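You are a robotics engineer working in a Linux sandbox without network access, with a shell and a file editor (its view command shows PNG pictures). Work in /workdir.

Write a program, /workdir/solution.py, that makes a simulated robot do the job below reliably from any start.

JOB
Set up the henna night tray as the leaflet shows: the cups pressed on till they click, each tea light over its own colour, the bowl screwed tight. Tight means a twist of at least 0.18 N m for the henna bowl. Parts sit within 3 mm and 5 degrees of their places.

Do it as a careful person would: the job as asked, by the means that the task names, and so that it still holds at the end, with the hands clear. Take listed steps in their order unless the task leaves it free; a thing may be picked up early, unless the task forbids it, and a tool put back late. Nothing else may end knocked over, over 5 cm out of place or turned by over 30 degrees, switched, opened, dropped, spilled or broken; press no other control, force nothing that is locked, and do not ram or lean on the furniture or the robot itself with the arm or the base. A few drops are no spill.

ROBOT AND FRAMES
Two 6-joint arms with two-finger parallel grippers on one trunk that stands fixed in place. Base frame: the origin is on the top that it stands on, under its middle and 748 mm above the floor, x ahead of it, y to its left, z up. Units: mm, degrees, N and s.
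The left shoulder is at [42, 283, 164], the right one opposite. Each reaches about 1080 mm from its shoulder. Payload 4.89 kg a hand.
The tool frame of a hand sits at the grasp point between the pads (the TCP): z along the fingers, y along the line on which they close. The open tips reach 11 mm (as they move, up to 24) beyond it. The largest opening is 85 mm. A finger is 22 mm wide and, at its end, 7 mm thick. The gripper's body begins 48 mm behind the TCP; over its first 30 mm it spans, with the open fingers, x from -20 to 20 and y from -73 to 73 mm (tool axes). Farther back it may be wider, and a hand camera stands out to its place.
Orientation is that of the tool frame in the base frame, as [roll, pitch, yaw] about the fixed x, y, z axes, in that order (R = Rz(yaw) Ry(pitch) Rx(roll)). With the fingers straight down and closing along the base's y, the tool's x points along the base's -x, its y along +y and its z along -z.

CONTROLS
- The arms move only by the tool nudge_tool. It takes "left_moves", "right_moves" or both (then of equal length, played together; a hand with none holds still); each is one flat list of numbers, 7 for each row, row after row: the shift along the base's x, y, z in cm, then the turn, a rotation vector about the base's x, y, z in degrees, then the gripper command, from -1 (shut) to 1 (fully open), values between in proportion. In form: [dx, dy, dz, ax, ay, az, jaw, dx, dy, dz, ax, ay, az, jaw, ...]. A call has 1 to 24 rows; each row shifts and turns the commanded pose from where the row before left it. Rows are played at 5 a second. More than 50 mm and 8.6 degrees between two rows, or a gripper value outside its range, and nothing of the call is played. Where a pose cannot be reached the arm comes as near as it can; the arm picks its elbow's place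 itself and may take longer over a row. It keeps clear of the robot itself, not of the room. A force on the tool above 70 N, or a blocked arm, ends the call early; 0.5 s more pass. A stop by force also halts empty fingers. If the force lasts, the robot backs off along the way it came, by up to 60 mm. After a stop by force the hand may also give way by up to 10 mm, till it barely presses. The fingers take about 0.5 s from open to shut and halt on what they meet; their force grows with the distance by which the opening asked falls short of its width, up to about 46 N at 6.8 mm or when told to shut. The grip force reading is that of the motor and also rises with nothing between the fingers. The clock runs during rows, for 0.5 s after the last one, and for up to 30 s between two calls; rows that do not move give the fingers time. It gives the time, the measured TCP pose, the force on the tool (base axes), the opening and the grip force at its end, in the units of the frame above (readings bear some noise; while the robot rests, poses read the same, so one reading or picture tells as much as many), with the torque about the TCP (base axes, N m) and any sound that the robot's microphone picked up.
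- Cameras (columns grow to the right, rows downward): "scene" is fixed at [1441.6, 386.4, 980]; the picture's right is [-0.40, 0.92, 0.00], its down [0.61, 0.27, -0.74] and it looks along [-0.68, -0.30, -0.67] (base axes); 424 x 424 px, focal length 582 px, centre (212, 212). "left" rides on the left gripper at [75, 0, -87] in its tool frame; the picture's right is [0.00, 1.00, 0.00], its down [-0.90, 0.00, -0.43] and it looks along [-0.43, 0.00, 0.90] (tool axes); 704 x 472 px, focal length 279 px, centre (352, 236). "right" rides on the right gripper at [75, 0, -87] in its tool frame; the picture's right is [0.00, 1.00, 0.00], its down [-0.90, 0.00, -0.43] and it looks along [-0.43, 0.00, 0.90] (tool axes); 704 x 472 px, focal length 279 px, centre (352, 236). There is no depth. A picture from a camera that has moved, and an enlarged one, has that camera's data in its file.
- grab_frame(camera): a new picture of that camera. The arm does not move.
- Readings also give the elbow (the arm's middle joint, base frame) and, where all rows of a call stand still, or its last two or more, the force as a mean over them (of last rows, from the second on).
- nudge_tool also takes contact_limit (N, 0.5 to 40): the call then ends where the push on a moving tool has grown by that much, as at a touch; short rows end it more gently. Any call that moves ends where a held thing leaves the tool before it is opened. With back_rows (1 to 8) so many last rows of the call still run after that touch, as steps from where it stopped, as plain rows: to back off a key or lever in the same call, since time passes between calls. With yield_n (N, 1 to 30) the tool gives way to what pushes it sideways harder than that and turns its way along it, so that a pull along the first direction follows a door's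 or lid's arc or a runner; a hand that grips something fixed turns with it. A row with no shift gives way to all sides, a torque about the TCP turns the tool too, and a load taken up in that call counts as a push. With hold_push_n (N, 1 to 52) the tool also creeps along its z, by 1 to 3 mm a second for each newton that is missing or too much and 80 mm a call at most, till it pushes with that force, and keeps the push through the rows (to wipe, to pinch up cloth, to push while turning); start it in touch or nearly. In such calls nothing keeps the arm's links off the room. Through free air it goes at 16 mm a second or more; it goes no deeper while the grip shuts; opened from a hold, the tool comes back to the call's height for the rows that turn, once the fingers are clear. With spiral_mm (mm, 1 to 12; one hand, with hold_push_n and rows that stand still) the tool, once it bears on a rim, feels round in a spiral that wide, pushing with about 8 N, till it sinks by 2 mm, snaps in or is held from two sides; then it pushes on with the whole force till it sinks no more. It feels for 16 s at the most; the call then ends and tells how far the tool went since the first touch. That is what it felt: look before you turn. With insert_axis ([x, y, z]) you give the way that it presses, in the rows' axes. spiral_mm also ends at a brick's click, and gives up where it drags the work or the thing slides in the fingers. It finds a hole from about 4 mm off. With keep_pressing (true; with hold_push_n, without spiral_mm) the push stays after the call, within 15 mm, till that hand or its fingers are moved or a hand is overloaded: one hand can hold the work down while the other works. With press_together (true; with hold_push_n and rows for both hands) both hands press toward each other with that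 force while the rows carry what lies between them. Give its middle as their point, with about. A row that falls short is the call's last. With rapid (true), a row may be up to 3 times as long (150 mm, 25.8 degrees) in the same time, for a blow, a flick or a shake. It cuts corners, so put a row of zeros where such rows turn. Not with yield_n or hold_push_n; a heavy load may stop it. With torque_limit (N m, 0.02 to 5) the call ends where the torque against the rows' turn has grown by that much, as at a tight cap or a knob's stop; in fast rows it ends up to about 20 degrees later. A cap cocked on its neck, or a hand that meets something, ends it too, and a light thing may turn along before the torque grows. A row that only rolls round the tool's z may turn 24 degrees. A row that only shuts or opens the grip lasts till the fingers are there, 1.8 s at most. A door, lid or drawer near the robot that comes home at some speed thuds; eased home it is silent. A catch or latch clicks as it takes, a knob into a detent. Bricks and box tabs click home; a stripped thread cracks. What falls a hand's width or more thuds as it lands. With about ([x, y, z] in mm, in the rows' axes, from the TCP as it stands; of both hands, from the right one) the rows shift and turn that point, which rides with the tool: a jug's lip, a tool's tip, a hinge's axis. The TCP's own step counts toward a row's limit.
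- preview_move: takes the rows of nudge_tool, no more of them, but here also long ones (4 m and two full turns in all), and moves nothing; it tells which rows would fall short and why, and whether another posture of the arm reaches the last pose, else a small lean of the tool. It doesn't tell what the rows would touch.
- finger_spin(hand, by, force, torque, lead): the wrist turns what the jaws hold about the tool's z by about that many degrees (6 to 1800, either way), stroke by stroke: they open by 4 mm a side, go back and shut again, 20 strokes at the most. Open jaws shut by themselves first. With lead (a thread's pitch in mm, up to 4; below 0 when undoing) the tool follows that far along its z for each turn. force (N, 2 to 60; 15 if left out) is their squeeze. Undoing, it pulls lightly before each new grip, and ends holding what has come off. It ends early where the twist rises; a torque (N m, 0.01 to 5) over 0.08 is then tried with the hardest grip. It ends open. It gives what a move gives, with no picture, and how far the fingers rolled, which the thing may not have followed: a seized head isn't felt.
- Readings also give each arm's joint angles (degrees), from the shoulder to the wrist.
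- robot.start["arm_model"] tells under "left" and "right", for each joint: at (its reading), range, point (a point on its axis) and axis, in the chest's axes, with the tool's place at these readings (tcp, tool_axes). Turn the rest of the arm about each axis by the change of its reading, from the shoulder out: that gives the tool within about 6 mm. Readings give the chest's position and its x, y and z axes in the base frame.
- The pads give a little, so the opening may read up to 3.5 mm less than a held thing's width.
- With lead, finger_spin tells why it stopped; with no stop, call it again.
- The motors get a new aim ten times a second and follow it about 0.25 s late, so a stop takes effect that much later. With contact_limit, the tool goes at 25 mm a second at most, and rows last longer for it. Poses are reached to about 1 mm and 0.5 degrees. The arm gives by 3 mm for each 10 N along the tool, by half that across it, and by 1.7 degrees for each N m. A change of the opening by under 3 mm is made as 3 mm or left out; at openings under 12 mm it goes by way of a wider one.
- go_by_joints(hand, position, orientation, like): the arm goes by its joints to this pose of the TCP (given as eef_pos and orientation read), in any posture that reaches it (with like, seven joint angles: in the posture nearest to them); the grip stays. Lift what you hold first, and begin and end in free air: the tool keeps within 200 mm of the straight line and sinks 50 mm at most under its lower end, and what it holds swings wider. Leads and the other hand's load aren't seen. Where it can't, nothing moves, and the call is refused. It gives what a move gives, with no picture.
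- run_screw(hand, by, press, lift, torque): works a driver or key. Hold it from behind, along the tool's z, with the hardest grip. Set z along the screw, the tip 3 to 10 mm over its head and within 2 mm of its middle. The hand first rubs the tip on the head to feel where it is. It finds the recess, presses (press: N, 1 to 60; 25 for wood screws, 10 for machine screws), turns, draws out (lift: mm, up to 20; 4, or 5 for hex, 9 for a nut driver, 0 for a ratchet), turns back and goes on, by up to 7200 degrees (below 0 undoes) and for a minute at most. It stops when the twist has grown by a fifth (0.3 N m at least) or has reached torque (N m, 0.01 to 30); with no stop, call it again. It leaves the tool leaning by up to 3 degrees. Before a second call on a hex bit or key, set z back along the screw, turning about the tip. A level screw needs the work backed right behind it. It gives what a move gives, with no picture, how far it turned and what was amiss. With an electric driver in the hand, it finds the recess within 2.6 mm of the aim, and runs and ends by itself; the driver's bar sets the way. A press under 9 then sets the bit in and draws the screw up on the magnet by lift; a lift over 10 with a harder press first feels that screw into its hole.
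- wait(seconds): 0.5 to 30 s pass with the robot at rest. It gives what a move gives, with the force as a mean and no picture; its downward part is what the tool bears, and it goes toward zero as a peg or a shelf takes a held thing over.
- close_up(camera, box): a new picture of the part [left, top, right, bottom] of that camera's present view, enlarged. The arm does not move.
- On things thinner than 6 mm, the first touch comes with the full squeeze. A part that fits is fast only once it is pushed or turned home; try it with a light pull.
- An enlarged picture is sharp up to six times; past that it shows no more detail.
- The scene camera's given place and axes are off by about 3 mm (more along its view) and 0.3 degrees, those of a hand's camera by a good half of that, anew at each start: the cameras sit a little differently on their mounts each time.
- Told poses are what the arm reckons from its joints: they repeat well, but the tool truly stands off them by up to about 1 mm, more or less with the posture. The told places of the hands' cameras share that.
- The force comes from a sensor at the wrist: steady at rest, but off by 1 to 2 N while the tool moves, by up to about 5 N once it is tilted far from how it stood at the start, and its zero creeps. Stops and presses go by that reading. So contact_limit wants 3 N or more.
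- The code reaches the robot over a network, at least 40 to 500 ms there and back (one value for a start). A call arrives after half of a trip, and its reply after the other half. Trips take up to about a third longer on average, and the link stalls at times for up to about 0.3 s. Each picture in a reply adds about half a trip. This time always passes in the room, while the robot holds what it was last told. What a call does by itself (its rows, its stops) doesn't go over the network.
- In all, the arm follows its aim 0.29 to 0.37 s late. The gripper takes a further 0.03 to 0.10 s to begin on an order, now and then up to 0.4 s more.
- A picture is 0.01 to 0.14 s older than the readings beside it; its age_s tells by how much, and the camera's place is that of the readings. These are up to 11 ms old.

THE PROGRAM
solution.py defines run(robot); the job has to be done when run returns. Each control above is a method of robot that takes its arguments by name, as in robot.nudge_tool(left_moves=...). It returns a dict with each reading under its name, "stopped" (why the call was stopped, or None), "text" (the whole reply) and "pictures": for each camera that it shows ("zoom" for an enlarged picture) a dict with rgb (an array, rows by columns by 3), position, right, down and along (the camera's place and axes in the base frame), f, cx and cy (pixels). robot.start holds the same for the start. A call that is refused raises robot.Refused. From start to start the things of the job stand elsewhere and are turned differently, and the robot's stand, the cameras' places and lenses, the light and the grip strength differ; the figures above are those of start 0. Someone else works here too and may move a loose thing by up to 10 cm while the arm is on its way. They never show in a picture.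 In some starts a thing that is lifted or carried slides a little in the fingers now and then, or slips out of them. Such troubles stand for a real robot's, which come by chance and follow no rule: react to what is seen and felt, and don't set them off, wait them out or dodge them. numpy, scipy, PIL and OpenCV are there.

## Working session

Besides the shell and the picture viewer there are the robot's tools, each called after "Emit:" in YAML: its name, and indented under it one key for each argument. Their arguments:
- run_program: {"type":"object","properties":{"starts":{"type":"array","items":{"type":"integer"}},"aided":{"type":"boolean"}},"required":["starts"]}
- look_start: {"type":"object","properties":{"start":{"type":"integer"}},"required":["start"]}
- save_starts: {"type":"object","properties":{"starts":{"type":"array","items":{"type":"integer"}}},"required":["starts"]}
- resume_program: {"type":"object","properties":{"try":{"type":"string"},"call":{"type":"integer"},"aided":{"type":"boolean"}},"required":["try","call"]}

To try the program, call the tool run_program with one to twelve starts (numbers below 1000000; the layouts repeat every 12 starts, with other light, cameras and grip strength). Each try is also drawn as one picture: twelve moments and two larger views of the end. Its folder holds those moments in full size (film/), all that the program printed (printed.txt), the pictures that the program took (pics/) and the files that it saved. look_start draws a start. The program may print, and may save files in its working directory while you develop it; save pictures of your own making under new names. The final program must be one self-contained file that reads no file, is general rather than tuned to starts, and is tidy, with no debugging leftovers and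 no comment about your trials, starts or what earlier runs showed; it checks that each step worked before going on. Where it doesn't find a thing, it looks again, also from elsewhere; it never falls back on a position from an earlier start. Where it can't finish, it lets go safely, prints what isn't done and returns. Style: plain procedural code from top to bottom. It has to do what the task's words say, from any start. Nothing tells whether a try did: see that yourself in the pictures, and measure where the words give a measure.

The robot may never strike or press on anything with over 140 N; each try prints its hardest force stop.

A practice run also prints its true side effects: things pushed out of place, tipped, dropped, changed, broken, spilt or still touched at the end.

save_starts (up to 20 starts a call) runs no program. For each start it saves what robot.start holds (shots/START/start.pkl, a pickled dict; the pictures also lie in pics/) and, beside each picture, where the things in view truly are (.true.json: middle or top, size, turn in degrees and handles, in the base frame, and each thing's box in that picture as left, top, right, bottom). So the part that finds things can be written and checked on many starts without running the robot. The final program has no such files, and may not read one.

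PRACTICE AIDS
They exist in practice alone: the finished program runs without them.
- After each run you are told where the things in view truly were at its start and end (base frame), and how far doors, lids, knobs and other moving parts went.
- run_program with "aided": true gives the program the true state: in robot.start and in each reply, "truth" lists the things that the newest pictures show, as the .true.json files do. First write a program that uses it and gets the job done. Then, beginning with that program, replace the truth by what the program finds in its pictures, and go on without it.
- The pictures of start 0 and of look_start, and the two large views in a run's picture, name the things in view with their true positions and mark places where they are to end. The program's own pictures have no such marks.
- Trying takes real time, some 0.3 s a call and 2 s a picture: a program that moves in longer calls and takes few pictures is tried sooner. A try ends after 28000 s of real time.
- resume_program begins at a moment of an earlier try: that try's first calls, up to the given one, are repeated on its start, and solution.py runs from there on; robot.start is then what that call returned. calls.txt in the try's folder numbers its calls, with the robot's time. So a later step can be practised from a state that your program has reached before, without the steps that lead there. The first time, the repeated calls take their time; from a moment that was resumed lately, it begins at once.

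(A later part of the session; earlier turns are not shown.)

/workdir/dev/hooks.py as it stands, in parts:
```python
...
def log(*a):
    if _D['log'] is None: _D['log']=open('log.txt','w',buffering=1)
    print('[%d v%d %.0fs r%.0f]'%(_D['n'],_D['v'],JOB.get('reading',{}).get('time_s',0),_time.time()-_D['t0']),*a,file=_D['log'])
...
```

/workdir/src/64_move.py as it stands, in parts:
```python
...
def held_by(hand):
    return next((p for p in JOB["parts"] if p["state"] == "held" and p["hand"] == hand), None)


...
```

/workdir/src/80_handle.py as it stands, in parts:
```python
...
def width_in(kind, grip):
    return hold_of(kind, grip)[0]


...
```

```bash
cd /workdir && ls && cat dev/exp_drop.py && cat dev/exp_main.py && cat dev/hooks.py && cat mk dr
```

```text
dev
dr
lg
lint
mk
mont.py
par
pics
plan
py
rs
runs
shots
sm
solution.py
src
start0
tr.py
tt

# ---- dev: drops parts on the way
import random as _rnd
PDROP=globals().get('PDROP') or dict(cup=.2,light=.15,pillar=.5,carrier=.2,bowl=.5,lid=.7,cone=.65)
_play=play
_rows=rows_for
def rows_for(hand,poses):
    r=_rows(hand,poses)
    if _D.get('open'):
        m=r[hand+'_moves']
        for k in range(max(0,len(m)//7-2),len(m)//7): m[7*k+6]=min(1,(HOLDS[held_by(hand)['kind']][0]+14)/42.5-1)
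    return r
def play(hand,poses,**o):
    part=held_by(hand)
    if part and _sys._getframe(1).f_code.co_name=='travel' and len(poses)>6 and not _D.get('tried'):
        _D['tried']=True
        if _rnd.random()<PDROP[part['kind']]:
            k=_rnd.randint(4,len(poses))
            if k>12: _play(hand,poses[:k-12])
            _D['open']=1; _play(hand,poses[max(0,k-12):k]); _D['open']=0
            r=_play(hand,[JOB['aim'][hand]])
            log('!! DROP',part['kind'],pp(tool_pose(hand)@part['grip']))
            raise Setback('dropped')
    return _play(hand,poses,**o)
_cmd3=_cmd2
NAMES=dict(cup='candle cup',light='tea light',pillar='turned pillar',carrier='cone carrier',bowl='henna bowl',lid='domed lid',cone='bridal henna cone')
def command(control,**kw):
    if _time.time()-_D.get('ts',_time.time())>900: raise TimeoutError('step time')
    r=_cmd3(control,**kw)
    if r.get('truth') and kw.get('camera')=='scene' and _D.get('kind'):
        t=r['truth']; t=t['things'] if isinstance(t,dict) else t
        log('TRUTH',[(x.get('centre'),x.get('tilt')) for x in t if x['name']==NAMES[_D['kind']]])
    return r
_persist2=persist
def persist(action,*a):
    if action.__name__!='carry_out':
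        _D['ts']=_time.time()+2000; return _persist2(action,*a)
    if _time.time()-_D['t0']>4500: return True
    _D['tried']=False; _D['ts']=_time.time(); _D['kind']=a[1]
    try: r=_persist2(action,*a)
    except TimeoutError: r=False
    if not r:
        log('!! STEP FAILED',a[:3]); _D['ts']=_time.time()
        for h in HANDS:
            p=held_by(h)
            if p: set_jaw(h,80); forget(p)
            _persist2(back_off,h)
        if a[1] in('cup','pillar','carrier'): return False
    return True

def print(*a,**k):
    import builtins
    if 'file' in k: builtins.print(*a,**k)

_persist=persist
def persist(action,*a):
    if 'CK' in globals() and (action.__name__ in('get_bearings','survey') or action.__name__=='carry_out' and not FROM<=a[0]<TO): return True
    r=_persist(action,*a)
    if action.__name__=='survey':
        for p in JOB['parts']: log(_short(p),p['merit'])
    if r and action.__name__ in('survey','carry_out'): checkpoint(str(a[0]+1) if a else '0')
    return r
_begin=begin
def begin(robot):
    restore(robot,CK) if 'CK' in globals() else _begin(robot)
_run=run
def run(robot):
    try: _run(robot)
    except Exception as e: log(_tb.format_exc()); raise
    log('END leaflet',difference(JOB['leaflet home'],JOB['leaflet']))

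# ======== dev hooks
import pickle as _pk, time as _time, sys as _sys, traceback as _tb
_D={'n':0,'v':0,'t0':_time.time(),'log':None}
np.set_printoptions(suppress=True,linewidth=200,precision=2)
def pp(pose): return '%s t%.1f/%.0f y%.1f'%(pose[:3,3].round(1).tolist(),tilt_of(pose),bearing(pose[:3,2]),bearing(pose[:3,0]))
def log(*a):
    if _D['log'] is None: _D['log']=open('log.txt','w',buffering=1)
    print('[%d v%d %.0fs r%.0f]'%(_D['n'],_D['v'],JOB.get('reading',{}).get('time_s',0),_time.time()-_D['t0']),*a,file=_D['log'])
def _short(x):
    if isinstance(x,np.ndarray): return pp(x) if x.shape==(4,4) else (str(x.round(2).tolist()) if x.size<9 else 'arr')
    if isinstance(x,dict): return ('v%d'%x.get('id',-1) if 'rgb' in x else '<%s %s %s %s>'%(x['kind'],x.get('colour') or '',x.get('state'),pp(x['pose'])) if 'kind' in x else 'reply' if 'text' in x else '{'+', '.join(f'{k}:{_short(v)}' for k,v in list(x.items())[:8])+'}')
    if isinstance(x,(list,tuple)): return '('+', '.join(map(_short,x[:8]))+')'
    if isinstance(x,(float,np.floating)): return '%.2f'%x
    if callable(x): return x.__name__
    return str(x)
def _state(): return {k:v for k,v in JOB.items() if k not in('robot',)}
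_command=command
def command(control,**kw):
    _D['n']+=1
    r=_command(control,**kw)
    if 'left_eef_pos' in r:
        h=kw.get('hand') or ('left' if 'left_moves' in kw else 'right' if 'right_moves' in kw else _D.get('h','left')); _D['h']=h
        extra=[l[:230] for l in r['text'].split('\n') if not l.startswith(('time_s','left_','right_','chest','left joints','right joints'))]
        extra=[l.replace('the force on the tool changed by as much as was asked','TOUCH').replace("; the commanded pose now lies on the row's line, as far along as the tool got",'') for l in extra]
        log('   .',control[:6],h[0],len(kw.get(h+'_moves',[]))//7,{k:v for k,v in kw.items() if 'moves' not in k and k!='hand'} or '',r[h+'_eef_pos'],r[h+'_orientation'],'F',r[h+'_contact_force'],'Mz',r[h+'_moment'][2],'w',r[h+'_width'],r[h+'_finger_force'],extra or '')
    return r
_look=look
def look(*a,**kw):
    v=_look(*a,**kw); _D['v']+=1; v['id']=_D['v']
    d={k:x for k,x in v.items() if k not in('slopes','rgb','clear')}
    d['png']=cv2.imencode('.png',v['rgb'])[1]; d['cpng']=cv2.imencode('.png',v['clear'])[1]; d['job']=_state(); d['call']=_D['n']
    _pk.dump(d,open('v%03d.pk'%_D['v'],'wb'))
    return v
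def _wrap(name):
    f=globals().get(name)
    if f is None: return
    def g(*a,**kw):
        if name in _ENTER: log('>',name,_short(a))
        try: r=f(*a,**kw)
        except Exception as e:
            if not getattr(e,'_logged',0): log('!!',name,repr(e), '' if isinstance(e,Setback) else _tb.format_exc()); e._logged=1
            raise
        if r is not None or name not in _ENTER: log('=',name,_short(a),'->',_short(r),('borne %.2f'%JOB.pop('borne') if 'borne' in JOB else ''),pp(JOB['tray']) if name=='measure_tray' else pp(a[0]['grip']) if name=='measure_grip' else '')
        return r
    g.__name__=name
    globals()[name]=g
_fit0=fit
def fit(*a,**k):
    r=_fit0(*a,**k); JOB['borne']=max(r[1],JOB.get('borne',0)) if _D.get('lastkind')==a[0] else r[1]; _D['lastkind']=a[0]; return r
_is_seated=is_seated
def is_seated(p):
    r=_is_seated(p); log('SEAT',r,p['kind'],offset_of(p),round(tilt_of(p['pose']),2),round(JOB.pop('borne',0),2)); return r
_insert=insert
def insert(p):
    _insert(p); log('LOWER',offset_of(p))
_detect=detect
def detect(*a):
    r=_detect(*a)
    for m,p in r: p['merit']=m
    return r
_ENTER='make_room put_leaflet_back put_down line_up back_off calibrate_hand overlook pick set_aside mount_part press_cup screw_bowl seek let_go put_back'.split()
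for _n in _ENTER+'spot_tray fit_tray calibrate travel_ choose_grasp measure measure_grip measure_tray seat_error take_stock measure_leaflet tighten'.split(): _wrap(_n)

def checkpoint(name):
    _pk.dump((_state(),_D['n'],_D['v']),open('ck_%s.pk'%name,'wb')); log('CHECKPOINT',name,'call',_D['n'])
def restore(robot,path):
    st,_D['n'],_D['v']=_pk.loads(path); JOB.update(st); JOB['robot']=robot; JOB['last seen']=JOB.get('last seen') if isinstance(JOB.get('last seen'),dict) else {}
_cmd2=command
def command(control,**kw):
    if _time.time()-_D['t0']>2100: raise RuntimeError('dev time guard')
    return _cmd2(control,**kw)
#!/bin/bash
cd /workdir; cat src/*.py "$@" > solution.py; python3 -c "import ast;ast.parse(open('solution.py').read())" && python3 -c "import solution" && wc -l solution.py
#!/usr/bin/env python3
import sys,glob,re,collections
tot=collections.Counter()
for d in sorted(glob.glob('/workdir/runs/%03d_start*'%int(sys.argv[1])),key=lambda s:int(s.split('start')[1])):
    cur=None
    def out(ok):
        global cur
        if cur:
            tot[cur['k'],ok]+=1
            if not ok or len(sys.argv)>2: print(d.split('_')[-1][5:],cur['at'],cur['k'],cur['p'],'ok' if ok else 'FAIL','%ds'%(t-cur['t']),cur.get('seen',''),dict(cur['e']) or '')
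        cur=None
    for l in open(d+'/log.txt'):
        m=re.match(r'\[(\d+) v(\d+) (\d+)s',l)
        if not m: continue
        t=int(m[3])
        if '!! DROP' in l:
            k=re.search(r'DROP (\w+) \[(.*?)\]',l); cur=dict(k=k[1],p=[round(float(x)) for x in k[2].split(',')],at='c%s/v%s'%(m[1],m[2]),t=t,e=collections.Counter())
        elif cur and 'CHECKPOINT' in l: out(True)
        elif 'STEP FAILED' in l: out(False)
        elif cur and '!!' in l: cur['e'][re.sub(r".*\('(the \w+ )?","",l.strip())[:18]]+=1
        elif cur and ('choose_grasp' in l or 'make_room' in l) and 'seen' not in cur:
            k=re.search(r'loose \[(.*?)\] t([\d.]+)',l); cur['seen']='%s t%.0f'%([round(float(x)) for x in k[1].split(',')],float(k[2]))
print(sorted(tot.items()))
```

```bash
cd /workdir && wc -l src/*.py && cat src/10_head.py src/20_shapes.py
```

```text
   17 src/10_head.py
   37 src/20_shapes.py
   75 src/30_geom.py
  109 src/40_outline.py
  128 src/50_vision.py
   56 src/60_arm.py
  124 src/62_room.py
  201 src/64_move.py
   60 src/66_look.py
  229 src/70_survey.py
  270 src/72_search.py
  309 src/80_handle.py
  135 src/82_leaflet.py
  223 src/85_assemble.py
   67 src/90_run.py
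 2040 total
"""Sets up the henna night tray in the leaflet's order: cups, tea lights, pillar, cone
carrier, bowl, lid, cones.

Things are found by laying their known outlines on the edges in the pictures. The painted
pattern of the tray calibrates the cameras. Lengths are in mm and angles in degrees; a pose
is a 4 x 4 matrix, and a part's origin is the middle of its foot, with z along its axis.
"""
import functools
import itertools

import cv2
import numpy as np
from scipy import ndimage
from scipy.optimize import least_squares
from scipy.spatial.distance import cdist
from scipy.spatial.transform import Rotation

JOB = {}                # the robot, its last readings and all that has been found

# ---------------------------------------------------------------- the things

FLOOR = 5.4             # the tray's painted floor, over the table
MAT = 8.0               # the mats' tops, over the table
RACK_TOP = 58.0         # of the cones' rack, over the table
TRAY_RADIUS, PEG_RING, SOCKET_RING = 136.0, 98.0, 52.0
ROD_TOP = 88.6          # over the tray's floor
CUP_FLOOR = 14.5
LEAFLET_WIDTH, LEAFLET_HEIGHT, LEAFLET_FOOT, LEAFLET_SLOPE = 420.0, 297.0, 196.0, 60.0
COUNTS = {"cup": 4, "light": 4, "pillar": 1, "carrier": 1, "bowl": 1, "lid": 1, "cone": 4}

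# Half sections (radius, height), from the axis at the foot round to the axis at the top.
CONE_HEAD = [(9.05, 74), (9.25, 76.6), (9.4, 78.6), (10.95, 96.6), (11.1, 98.6), (11.4, 102),
             (11.5, 110.5), (7, 120)]
SECTIONS = {
    "cup": [(3.9, 7), (3.9, 0), (16, 0), (16, 2), (10, 5), (12, 8), (23.5, 13), (23.5, 22),
            (24.5, 24), (21, 24), (19.8, 22.5), (19.8, CUP_FLOOR)],
    "light": [(18, 0), (19, 1), (19, 15.5)],
    "pillar": [(7.3, 8), (7.3, 0), (17, 0), (17, 3), (11, 7), (9.5, 14), (9.5, 18), (13, 21),
               (13, 41), (9.5, 44), (9.5, 48), (11, 55), (17, 59), (17, 62), (7.3, 62), (7.3, 54)],
    "carrier": [(14, 0), (14, 17.3), (13.5, 18)],
    "bowl": [(16, 0), (16, 2), (9, 6), (9, 11), (22, 15), (27, 22), (27, 38), (28.5, 40),
             (25.4, 40), (24, 38), (24, 29.3)],
    "lid": [(23.5, 0), (23.5, 5.5), (28.5, 5.5), (28.5, 7.5), (20, 14), (6, 22), (7.5, 23.5),
            (7.5, 32), (1, 38)],
    "cone": [(1.8, 0), (4.6, 25)] + CONE_HEAD,
    "cone head": [(7.7, 60)] + CONE_HEAD,
    "tray": [(6, 0), (6, ROD_TOP)],
    "leaflet": [(0, 0), (0, 1)],
}
# The corners of each section that show as circles.
CREASES = {"cup": (1, 2, 6, 8, 9), "light": (1, 2), "pillar": (1, 2, 13, 14), "carrier": (2,),
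           "bowl": (0, 5, 7, 8), "lid": (0, 3), "cone": (0, 2, 3, 4, 5, 6, 7, 9),
           "cone head": (1, 2, 3, 4, 5, 6, 8), "tray": (), "leaflet": ()}
```

```bash
cd /workdir && python3 - <<'E'
p='dev/exp_drop.py'; s=open(p).read()
s=s.replace("HOLDS[held_by(hand)['kind']][0]","width_in(held_by(hand)['kind'],held_by(hand)['grip'])"); open(p,'w').write(s)
p='dev/exp_main.py'; s=open(p).read()
s=s.replace("log(_tb.format_exc()); raise","log('!! CRASH',_tb.format_exc()); return"); open(p,'w').write(s)
E
cat src/80_handle.py src/85_assemble.py src/90_run.py
```

```text
# ---------------------------------------------------------------- picking up and putting down

# The ways to hold each kind, the usual one first: the part's width there, the height, how far
# the finger tips go past that, and the least and the most that the tool may lean from the axis.
HOLDS = {"cup": [(48.5, 19, 6, 0, 108), (32, 1, 5, 120, 168)],
         "light": [(38, 11.5, 3.5, 0, 96)],
         "pillar": [(33, 60, 9, 0, 108), (26, 31, 6, 60, 108), (33, 2, 6, 60, 120)],
         "carrier": [(28, 12, 5.5, 0, 24)],
         "bowl": [(55, 31, 7, 0, 168)],
         "lid": [(15, 28, 4.5, 0, 24), (57, 6.5, 5, 24, 132)],
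         "cone": [(23, 103, 8, 0, 108), (23, 103, 3, 36, 108), (21, 85, 3, 48, 108), (17, 60, 3, 60, 120)]}
SQUEEZE = {"light": 4, "cone": 3.5}     # the fingers close by no more than this on the soft kinds
PLAY = 18                               # by this much the open fingers are wider than the part
# The tilts at which each kind may be put down, the best first.
LANDINGS = {"cup": (0, 25, 60, 85), "light": (0, 25, 50), "pillar": (0, 90), "carrier": (0,),
            "bowl": (0, 61, 85), "lid": (0, 25, 50), "cone": (85, 45)}


def grip_for(hold, yaw, lean=0):
    """A part's pose in the tool's frame, when the tool leans from its axis about the line of closing."""
    width, height, depth, _, _ = hold
    tool = pointing_down((0, 0, height), yaw) @ turn(y=lean) @ shift(z=depth - tip_reach(width))
    return np.linalg.inv(tool)


def hold_of(kind, grip):
    """The part's width and the height at which it is held in this grip."""
    return min(HOLDS[kind], key=lambda hold: np.linalg.norm(apply(grip, hold[1] * UP) - 17 * UP))[:2]


def width_in(kind, grip):
    return hold_of(kind, grip)[0]


def spare_room(room, hand, kind, pose, grip, rises=(0, 45), play=PLAY):
    """The least clearance of the hand at a part with this pose, shut and open, and above it."""
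    tool, width = pose @ np.linalg.inv(grip), width_in(kind, grip)
    spare = clearance(room, hand, tool, width)
    if spare < 0:
        return spare
    return min(spare, *(clearance(room, hand, shift(z=rise) @ tool, width + play) for rise in rises))


def rooms_round(part):
    return {hand: surroundings(hand, part, rest_joints(OTHER[hand])) for hand in HANDS}


def strain(hand, tool):
    """A measure of how awkward this pose is for the arm."""
    pan, _, bend, _, _, roll = joints_for(hand, tool)
    rolling = abs(roll - joints_now(hand)[5])
    return abs(bend - 100) / 30 + abs(pan - 20) / 90 + (roll / 170) ** 4 + rolling / 400


def best_seat(room, hand, kind, place, grip):
    """The best turn of a place about its axis for a part in this grip: (cost, turned place)."""
    options = [(np.inf, place)]
    for yaw in range(0, 360, 90 if kind == "carrier" else 15):
        pose = JOB["tray"] @ place @ turn(z=yaw)
        spare = spare_room(room, hand, kind, pose @ shift(z=7), grip, (0, ENTRY[kind] + 30))
        if spare > 0:
            tool = pose @ np.linalg.inv(grip)
            outward = unit((tool @ HAND_CAMERA - pose)[:2, 3]) @ unit((pose - JOB["tray"])[:2, 3])
            sight = {"cone": 8 * (1 - outward), "cup": outward ** 2, "light": outward ** 2}.get(kind, 0)
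            options.append((strain(hand, tool) + 4 / (1 + spare) + sight, place @ turn(z=yaw)))
    return ranked(options)[0]


def grasps_for(part, most=168, least_spare=0):
    """The hands, grips and leans with which a part can be taken, the best first."""
    kind, rooms = part["kind"], rooms_round(part)
    rises = (0, 45, 75) if shape_of(kind, part["pose"]) == "cone head" else (0, 45)
    yaws = range(0, 360, 45 if kind == "carrier" else 15)      # the carrier's hub has flats
    for lean in range(0, most + 1, 12):
        options, holds = [], [hold for hold in HOLDS[kind] if hold[3] <= lean <= hold[4]]
        for hold, hand, yaw, side in itertools.product(holds, HANDS, yaws, (1, -1) if lean else (1,)):
            grip = grip_for(hold, yaw, side * lean)
            spare = spare_room(rooms[hand], hand, kind, part["pose"], grip, rises, part["play"])
            if spare > least_spare:
                tool = part["pose"] @ np.linalg.inv(grip)
                cost = strain(hand, tool) + 8 / (1 + spare) + 5 * abs(tool[2, 1]) - tool[2, 0]
                cost += holds.index(hold) + 3 * (kind == "carrier" and yaw % 90 > 0)
                options.append((cost, hand, grip))
        for _, hand, grip in ranked(options):
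            yield hand, grip, lean


def distinct(kind, grasps):
    """Of grasps that differ only by the turn of a round part, the first."""
    seen = set()
    for hand, grip, lean in grasps:
        traits = hand, lean, grip[0, 2] > 0.01, hold_of(kind, grip)
        if kind == "carrier" or traits not in seen:
            seen.add(traits)
            yield hand, grip, lean


def direct_grasp(part, place, more_lean=0, least_spare=0):
    """A hand and a grip with which the part can go straight to its place, or None."""
    kind, rooms = part["kind"], rooms_round(part)
    grasps = distinct(kind, grasps_for(part, 60 * (kind == "cone") + more_lean, least_spare))
    return next(((hand, grip) for hand, grip, _ in grasps
                 if best_seat(rooms[hand], hand, kind, place, grip)[0] < np.inf), None)


def free_spots(part):
    """Spots on the mats with room for this part, the nearest first."""
    room = surroundings("left", part)
    reach = {"carrier": 67, "cone": 60}.get(part["kind"], MODELS[part["kind"]]["radius"])
    spots = [apply(pose, spot + (0, 0, MAT / 2)) for pose, half_length, half_width, _, _ in JOB["mats"]
             for spot in square_grid(150, 12) if (np.abs(spot[:2]) + 35 < (half_length, half_width)).all()]
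    probe = np.vstack([circle_edge(radius, 12, spacing=10)[:, :3] for radius in np.arange(reach + 6, 0, -14)])
    spots = [spot for spot in spots if block_gap(room, np.c_[spot + probe, np.full(len(probe), 11)]) > 0]
    return sorted(spots, key=lambda spot: apart(spot, part["pose"][:3, 3]))


def landings(part, hand, grip, tilt):
    """The poses at this tilt in which a part in this grip can be put down, the nearest first."""
    kind, room, spots = part["kind"], rooms_round(part)[hand], free_spots(part)
    for spot in spots[::1 + len(spots) // 40]:
        poses = [shift(*spot) @ turn(z=yaw) @ resting_pose(kind, tilt) @ turn(z=half - bearing(grip[1]))
                 for yaw in range(0, 360, 30) for half in ((90, -90) if tilt else (0,))]
        spares = [spare_room(room, hand, kind, pose, grip) for pose in poses]
        options = [(strain(hand, pose @ np.linalg.inv(grip)) + 4 / spare, pose)
                   for pose, spare in zip(poses, spares) if spare > 0]
        yield from [pose for _, pose in ranked(options)[:6 if tilt else 1]]


def interim_pose(part, place, hand, grip, lean):
    """Where a part in this grip can be put down so that it is easier to take, or None."""
    kind, now = part["kind"], part["pose"]
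    for tilt in (tilt for tilt in LANDINGS[kind] if tilt < tilt_of(now) + 12):
        for pose in itertools.islice(landings(part, hand, grip, tilt), 45):
            part["pose"] = pose
            if tilt == 0 or kind == "cone":
                better = direct_grasp(part, place, least_spare=3 * (tilt == 0))
            else:
                better = next(grasps_for(part, min(lean - 12, 48)), None)
            part["pose"] = now
            if better:
                return pose
    return None


def choose_grasp(parts, place):
    """The first of the parts that can be taken, a hand and a grip for it, and a pose to put it
    down at first if that grip won't do. Where it is cramped, the fingers open less widely."""
    for play, part in itertools.product((PLAY, PLAY / 2), parts):
        part["play"] = play
        direct = direct_grasp(part, place) or make_room(part) and direct_grasp(part, place)
        if direct:
            return part, *direct, None
        for hand, grip, lean in distinct(part["kind"], grasps_for(part)):
            interim = interim_pose(part, place, hand, grip, lean)
            if interim is not None:
                return part, hand, grip, interim
        direct = direct_grasp(part, place, 36)
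        if direct:
            return part, *direct, None
    raise Setback(f"the {parts[0]['kind']} cannot be taken where it lies")


def ground_near(point):
    """The height of the tray's floor, a mat or the table, whichever the point is likely to be on."""
    grounds = (FLOOR,) if apart(point, JOB["tray"][:3, 3]) < TRAY_RADIUS else (0, MAT)
    return JOB["table"] + min(grounds, key=lambda ground: abs(JOB["table"] + ground - point[2]))


def measure(part, hand, height):
    """Finds a loose part's pose anew from close by; gives how far off it was at this height."""
    kind, before = part["kind"], part["pose"]
    shape = shape_of(kind, before)
    hold = apply(before, height * UP)
    view = look(hand, hold, {"carrier": 75, "cone": 90}.get(shape, 48))
    likely = likely_poses(kind, [shift(-hold[0], -hold[1]) @ before], [view], hold, 45, part)
    near = [pose for _, pose in likely[:3] if apart(pose[:3, 3], before[:3, 3]) < 22]
    pose, borne = best_of(settle(kind, pose, [view]) for pose in [before, *near])
    slack, ground = (2, 2, 1, 1, 1, 3), ground_near(pose[:3, 3])
    if tilt_of(pose) < 4 and abs(pose[2, 3] - ground) < 4 and kind != "cone":
        pose, slack = shift(*pose[:2, 3], ground) @ turn(z=bearing(pose[:3, 0])), ON_TABLE
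    pose, borne = fit(shape, pose, [view], slack, (1.5, 1, 0.7, 0.5, 0.5))
    if borne < 0.45 or part["colour"] and colour_share(kind, pose, [view], part["colour"]) < 0.2:
        forget(part)
        JOB["refuted"].append(centre_of(kind, before))
        raise Setback(f"the {kind} is no longer where it was")
    part["pose"] = pose
    return np.linalg.norm(apply(pose, height * UP) - hold)


def feel_to(hand, goal, force=5.0, step=5.0):
    """Moves the tool gently toward the goal; tells whether it touched something on the way."""
    stopped = glide(hand, goal, step, contact_limit=force)["stopped"]
    check_hold(hand)
    return bool(stopped)


def has_lost(hand):
    """Whether the fingers' opening tells that their part is gone; it is then taken as missing."""
    part = held_by(hand)
    if part is None:
        return False
    if 1 - SQUEEZE.get(part["kind"], 5) < reading(hand, "width") - width_in(part["kind"], part["grip"]) < 4:
        return False
    part["pose"] = tool_pose(hand) @ part["grip"]
    forget(part)
    return True


def check_hold(hand):
    if has_lost(hand):
        raise Setback("the part is not in the fingers")


def pick(part, hand, grip):
    """Takes a part up, looking at it from above and again with the fingers round it."""
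    kind = part["kind"]
    width, height = hold_of(kind, grip)
    park(OTHER[hand])
    JOB["jaw"][hand] = width + part["play"]
    for _ in range(3):
        travel(hand, shift(z=45) @ part["pose"] @ np.linalg.inv(grip))
        if measure(part, hand, height) < 4:
            break
    for _ in range(3):
        if feel_to(hand, part["pose"] @ np.linalg.inv(grip)):
            JOB["barred"][hand].append(part["pose"] @ np.linalg.inv(grip))
            raise Setback(f"the fingers met something on their way to the {kind}")
        if measure(part, hand, height) < 1.2:
            break
    pose = part["pose"]
    part.update(state="held", hand=hand, grip=np.linalg.inv(tool_pose(hand)) @ pose)
    set_jaw(hand, width - SQUEEZE.get(kind, width))
    check_hold(hand)
    stands_in = tilt_of(pose) < 35 and (kind == "cone" or apart(pose[:3, 3], JOB["tray"][:3, 3]) < 10)
    way = pose[:3, 2] if stands_in and kind == "cone" and tilt_of(pose) > 6 else UP
    glide(hand, shift(*way * max(14, stands_in * (ENTRY[kind] + 5))) @ JOB["aim"][hand], 12)
    check_hold(hand)


def let_go(hand, state, rise=40):
    """Opens the fingers and lifts them off the part."""
    part = held_by(hand)
    part.update(state=state, pose=tool_pose(hand) @ part["grip"])
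    set_jaw(hand, width_in(part["kind"], part["grip"]) + PLAY)
    glide(hand, shift(z=rise) @ JOB["aim"][hand], 12)


def fit_closely(kind, start, view):
    """A fit from a pose close by; a short part's tilt is changed only if that is clearly better."""
    level = fit(kind, start, [view], (2, 2, 2, 1e-3, 1e-3, 3), CLOSE)
    free = fit(kind, start, [view], (2, 2, 2, 2, 2, 3), CLOSE)
    return free if kind.startswith("cone") or free[1] > level[1] + 0.1 else level


def measure_grip(part, view):
    """Finds anew how a held part sits in the fingers."""
    kind, tool = part["kind"], tool_pose(part["hand"])
    pose, best = tool @ part["grip"], (None, 0.0)
    hold = apply(pose, hold_of(kind, part["grip"])[1] * UP)
    slips = itertools.product((0, 3, -3, 6, -6), (0, 3, -3, 6), (0, 5, -5, 12, -12))
    for slide, sink, swing in sorted(slips, key=np.linalg.norm):
        start = nudged(pose, np.r_[tool[:3, :3] @ (slide, 0, sink), swing * tool[:3, 1]], hold)
        best = best_of([best, fit_closely(kind, start, view)])
        if best[1] > 0.7:
            break
    if best[1] < 0.4:
        raise Setback(f"the {kind} is not seen well in the fingers")
    part["grip"] = np.linalg.inv(tool) @ best[0]


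def put_down(part, pose):
    """Sets a held part down on a mat; if it will tip from that pose, it has to be found anew."""
    hand = part["hand"]
    travel(hand, shift(z=25) @ pose @ np.linalg.inv(part["grip"]))
    if not feel_to(hand, shift(z=5) @ pose @ np.linalg.inv(part["grip"]), 4):
        feel_to(hand, shift(z=-6) @ pose @ np.linalg.inv(part["grip"]), 3, 1.5)
    let_go(hand, "loose")
    if round(tilt_of(pose)) not in RESTING[part["kind"]][:3]:
        forget(part)


def set_aside(part):
    """Puts a held part down on the nearest free spot, as upright as its grip allows."""
    for tilt in LANDINGS[part["kind"]]:
        for pose in landings(part, part["hand"], part["grip"], tilt):
            put_down(part, pose)
            return
    raise Setback(f"no room to put the {part['kind']} down")


def fetch(kind, colour, place):
    """Gets a part of this kind into a hand, in a grip in which it can go to its place."""
    for part in filter(None, map(held_by, HANDS)):
        return part
    for _ in range(4):
        seek(kind)
        parts = [part for part in JOB["parts"]
                 if part["kind"] == kind and colour in (None, part["colour"]) and part["state"] == "loose"]
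        if not parts:
            raise Setback(f"no {kind} was found")
        parts.sort(key=lambda part: apart(part["pose"][:3, 3], (JOB["tray"] @ place)[:3, 3]))
        part, hand, grip, interim = choose_grasp(parts, place)
        pick(part, hand, grip)
        if interim is None:
            return part
        put_down(part, interim)
    raise Setback(f"no good grip on the {kind} was found")


# ---------------------------------------------------------------- putting the parts together

# How far above its place each kind of part first meets what takes it.
ENTRY = {"cup": 8, "light": 10, "pillar": 89, "carrier": 27, "bowl": 9, "lid": 6, "cone": 67}
# How far above its place it may at most be when the fingers have set it down.
SHORT = {"cup": 3, "light": 6, "pillar": 2.5, "carrier": 3, "bowl": 4.8, "lid": 3, "cone": 3}
TIGHT = 0.3             # N m: well over what the bowl needs, as the reading is unsteady


def bodies_of(kind, pose):
    """A part as convex sets of points, for what it hides."""
    bodies, signs = [], np.array(list(itertools.product((-1, 1), repeat=3)))
    for middle, half_length, half_width, rounding, half_height in BLOCKS[kind]:
        corners = signs * (half_length, half_width, half_height)
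        points = corners[:, None] + circle_edge(rounding + 1, 0, spacing=8)[:, :3]
        bodies.append(apply(pose @ middle, points.reshape(-1, 3)))
    return bodies


def pose_now(part):
    return tool_pose(part["hand"]) @ part["grip"] if part["state"] == "held" else part["pose"]


def bare(view):
    """The view less all parts."""
    return screened(view, [body for part in JOB["parts"] for body in bodies_of(part["kind"], pose_now(part))])


def measure_tray(view):
    """Finds the tray's pose anew, in this view or, if it has been moved, in wider ones."""
    pose, borne = fit("tray", JOB["tray"], [bare(view)], LEVEL)
    for camera in (view["camera"], "scene"):
        if borne < 0.5:
            wide = bare(look(camera, JOB["tray"][:3, 3], 250))
            pose, borne = fit_tray(wide, spot_tray(wide, JOB["tray"][:3, 3], 280)[0])
    if borne < 0.5:
        raise Setback("the tray is not seen well")
    set_tray(pose)


def over(part, rise):
    """The tool pose that holds the part this far above its place."""
    return JOB["tray"] @ part["place"] @ shift(z=rise) @ np.linalg.inv(part["grip"])


def offset_of(part):
    """Where a part is, as seen from its place."""
    return (np.linalg.inv(JOB["tray"] @ part["place"]) @ pose_now(part))[:3, 3]


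def look_at_place(part):
    """A view that shows the part and the tray's pattern round its place; the tray is measured in it."""
    floor = apply(JOB["tray"], part["place"][:3, 3] * (1, 1, 0))
    middle = (centre_of(part["kind"], pose_now(part)) + floor) / 2
    view = look(part["hand"], middle, 60 if part["kind"] in ("cup", "light") else 100)
    measure_tray(view)
    return view


def line_up(part, place):
    """Brings a held part right over its place."""
    kind, hand = part["kind"], part["hand"]
    for _ in range(4):
        cost, part["place"] = best_seat(surroundings(hand), hand, kind, place, part["grip"])
        if cost == np.inf:
            raise Setback(f"the {kind} cannot be set in this grip")
        travel(hand, over(part, ENTRY[kind] + 14))
        check_hold(hand)
        measure_grip(part, look_at_place(part))
        if np.hypot(*offset_of(part)[:2]) < 4 and tilt_of(pose_now(part)) < 4:
            glide(hand, over(part, ENTRY[kind] + 4), 5)
            return
    raise Setback(f"the {kind} does not come to rest over its place")


def insert(part):
    """Lowers a held part into its place, and feels for the way in where it sits up on a rim."""
    kind, hand = part["kind"], part["hand"]
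    feel_to(hand, over(part, SHORT[kind]), 5, 4)
    for force, spiral in ((5, 0), (9, 0), (5, 1.5), (5, 2.5)):
        if spiral:
            play(hand, [JOB["aim"][hand]] * 3, hold_push_n=8, spiral_mm=spiral, insert_axis=[0, 0, -1])
            JOB["aim"][hand] = tool_pose(hand)
            glide(hand, shift(z=3) @ JOB["aim"][hand], 1.5)
        left = offset_of(part)[2]
        feel_to(hand, shift(z=-left - 5) @ JOB["aim"][hand] if spiral else over(part, -5), force, 1.5)
        left = offset_of(part)[2]
        if left < SHORT[kind]:
            return
    glide(hand, shift(z=ENTRY[kind] + 14 - left) @ JOB["aim"][hand], 6)
    raise Setback(f"the {kind} does not go down into its place")


def is_seated(part):
    """Measures a part that was let go, and tells whether it sits at its place."""
    kind, view = part["kind"], look_at_place(part)
    seat = JOB["tray"] @ part["place"]
    errors = {"cone": [1.6 * heading(angle) for angle in range(0, 360, 45)],
              "carrier": [angle * UP for angle in range(-9, 10, 2)]}.get(kind, [])
    fits = [fit_closely(shape_of(kind, seat), seat @ shift(z=rise) @ turn(*error), view)
            for rise in (0, 3) for error in (0 * UP, *errors)]
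    pose, borne = best_of(fits)
    if borne < 0.5:
        return False
    part["pose"] = pose
    x, y, z = offset_of(part)
    aside, above = {"bowl": (2.5, 5), "cone": (4, 4.5)}.get(kind, (2.5, 2.5))
    return np.hypot(x, y) < aside and z < above and np.linalg.norm(difference(seat, pose)[3:]) < 4.5


def check_seat(part):
    """Makes sure that a part sits at its place, if need be by looks from other sides."""
    kind, hand = part["kind"], part["hand"]
    park(OTHER[hand])
    JOB["jaw"][hand] = width_in(kind, part["grip"]) + PLAY
    for rise, swing in ((40, 0), (70, 45), (70, -45)):
        pose = over(part, rise) @ turn(z=swing)
        if clearance(surroundings(hand), hand, pose, JOB["jaw"][hand]) > -3:
            if np.abs(difference(JOB["aim"][hand], pose)).max() > 8:
                travel(hand, pose)
            if is_seated(part):
                return
    if not part.get("fastened"):
        part["state"] = "loose"
    raise Setback(f"the {kind} is not seen to sit at its place")


def press_cup(part):
    """Presses on a cup's floor with the shut fingers, harder and harder, till it clicks."""
    hand, clicked = part["hand"], False
    yaw = bearing(JOB["aim"][hand][:3, 0])
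    touch = pointing_down(apply(part["pose"], (0, 0, CUP_FLOOR + tip_reach(0))), yaw)
    set_jaw(hand, 0)
    if feel_to(hand, shift(z=4) @ touch):
        raise Setback("the fingers met something on their way into the cup")
    part["fastened"] = True
    for depth in range(4, 29, 4):
        heard = str(glide(hand, shift(z=-depth) @ touch, 1.5).get("heard"))
        clicked = "snap" in heard or "click" in heard
        if clicked or reading(hand, "contact_force")[2] > 52:
            break
    glide(hand, shift(z=25) @ touch, 4)
    if not clicked:
        check_seat(part)
        if offset_of(part)[2] > 0.3:
            raise Setback("the cup did not click")


def unroll(hand):
    """Turns the wrist's last joint to the middle of its range."""
    glide(hand, JOB["aim"][hand] @ turn(z=-MIRROR[hand][1, 1] * joints_now(hand)[5]))


def tighten(hand):
    """Turns what is between the fingers in small steps; tells whether the twist grew high enough.

    The hand bears down meanwhile, so that the tray does not turn along.
    """
    idle, twists = reading(hand, "moment")[2], [0, 0]
    set_jaw(hand, 0)
    glide(hand, shift(z=-2.5) @ JOB["aim"][hand], 1.5)
    while len(twists) < 14 and np.mean(twists[-3:]) < TIGHT:
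        play(hand, [shift(z=-0.1) @ JOB["aim"][hand] @ turn(z=2)])
        twists.append(max(reading(hand, "moment")[2] - idle, 0))
    return np.mean(twists[-3:]) >= TIGHT


def screw_bowl(part):
    """Spins the bowl down its thread till the twist rises, and tightens it."""
    hand = part["hand"]
    unroll(hand)
    grip = grip_for(HOLDS["bowl"][0], bearing(JOB["aim"][hand][:3, 0]))
    if feel_to(hand, shift(*part["pose"][:3, 3]) @ np.linalg.inv(grip)):
        raise Setback("the fingers met something on their way to the bowl")
    part["fastened"] = True
    for _ in range(3):
        if spin(hand, 1000)["stopped"]:
            break
    if is_seated(part) and offset_of(part)[2] > 1:
        spin(hand, -720)
        raise Setback("the bowl does not run down its thread")
    tight = tighten(hand)
    set_jaw(hand, width_in("bowl", grip) + PLAY)
    glide(hand, shift(z=40) @ JOB["aim"][hand], 12)
    if not tight:
        raise Setback("the bowl is not tight yet")


def spin(hand, angle):
    """Turns what is between the fingers along its thread, and brings the open hand back."""
    torque, lead = (0.15, 1.0) if angle > 0 else (0.25, -1.0)
    reply = command("finger_spin", hand=hand, by=angle, force=25, torque=torque, lead=lead)
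    JOB["aim"][hand] = tool_pose(hand)
    set_jaw(hand, JOB["jaw"][hand])
    unroll(hand)
    return reply


def carry_out(number, kind, colour, place):
    """One step of the leaflet, or what is left of it after a setback."""
    part = next((part for part in JOB["parts"] if part["state"] == "set" and part["step"] == number), None)
    if part is None:
        part = fetch(kind, colour, place)
        line_up(part, place)
        insert(part)
        part["step"] = number
        let_go(part["hand"], "set")
    check_seat(part)
    if kind == "cup":
        press_cup(part)
    if kind == "bowl":
        screw_bowl(part)


def steps():
    """The leaflet's steps: kind, colour and place on the tray."""
    return ([("cup", None, peg_place(k)) for k in range(4)]
            + [("light", ("pink", "green")[k % 2], peg_place(k) @ shift(z=CUP_FLOOR)) for k in range(4)]
            + [("pillar", None, np.eye(4)), ("carrier", None, shift(z=62)),
               ("bowl", None, shift(z=80)), ("lid", None, shift(z=114.5))]
            + [("cone", None, turn(z=90 * k) @ shift(SOCKET_RING)) for k in range(4)])


# ---------------------------------------------------------------- the job

def begin(robot):
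    JOB.clear()
    JOB.update(robot=robot, reading=robot.start, parts=[], mats=[], fixtures={}, tray=np.eye(4), table=0.0,
               jaw=dict.fromkeys(HANDS, 85.0), mount={camera: np.eye(4) for camera in ("scene", *HANDS)})
    JOB.update({"last seen": {}, "searched": {}, "refuted": []})
    JOB["aim"] = {hand: tool_pose(hand) for hand in HANDS}
    JOB["lenses"] = {camera: {**picture, "rgb": None, "size": picture["rgb"].shape[:2]}
                     for camera, picture in robot.start["pictures"].items()}


def back_off(hand):
    """Lifts a hand clear after a setback; fingers that hold no part open first."""
    if has_lost(hand) or not held_by(hand):
        if 2 < reading(hand, "width") - JOB["jaw"][hand]:
            set_jaw(hand, reading(hand, "width") + PLAY)
    if JOB["aim"][hand][2, 3] < JOB["table"] + 200:
        glide(hand, lifted(hand, JOB["aim"][hand], JOB["aim"][hand][2, 3] + 45), 5, contact_limit=15)


def empty_hands():
    for part in filter(None, map(held_by, HANDS)):
        set_aside(part)


def persist(action, *arguments):
    """Tries an action till it works; tells whether it did.

    Tool poses that could not be reached stay barred for the next few attempts.
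    """
    for attempt in range(9):
        if attempt % 5 == 0:
            JOB["barred"] = {hand: [] for hand in HANDS}
        try:
            for hand in HANDS if attempt else ():
                back_off(hand)
            if attempt in (2, 4, 6):
                empty_hands()
            action(*arguments)
            return True
        except Setback as setback:
            print(f"Setback: {setback}.")
    return False


def run(robot):
    begin(robot)
    if not (persist(get_bearings) and persist(survey)):
        print("Not done: all steps, as the things could not be found.")
        return
    undone = list(enumerate(steps()))
    while undone and persist(carry_out, undone[0][0], *undone[0][1]):
        undone.pop(0)
    for _, (kind, colour, _) in undone:
        print(f"Not done: setting a {colour + ' ' if colour else ''}{kind}.")
    for hand in HANDS if undone else ():
        persist(back_off, hand)
    if not persist(empty_hands):
        print("Not done: putting down what the hand holds.")
    if not persist(put_leaflet_back):
        print("Not done: putting the leaflet back.")
    for hand in HANDS:
        if not persist(park, hand):
            print(f"Not done: parking the {hand} arm.")
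```

```bash
cd /workdir && ./mk dev/hooks.py dev/exp_main.py dev/exp_drop.py
```

```text
2182 solution.py
```

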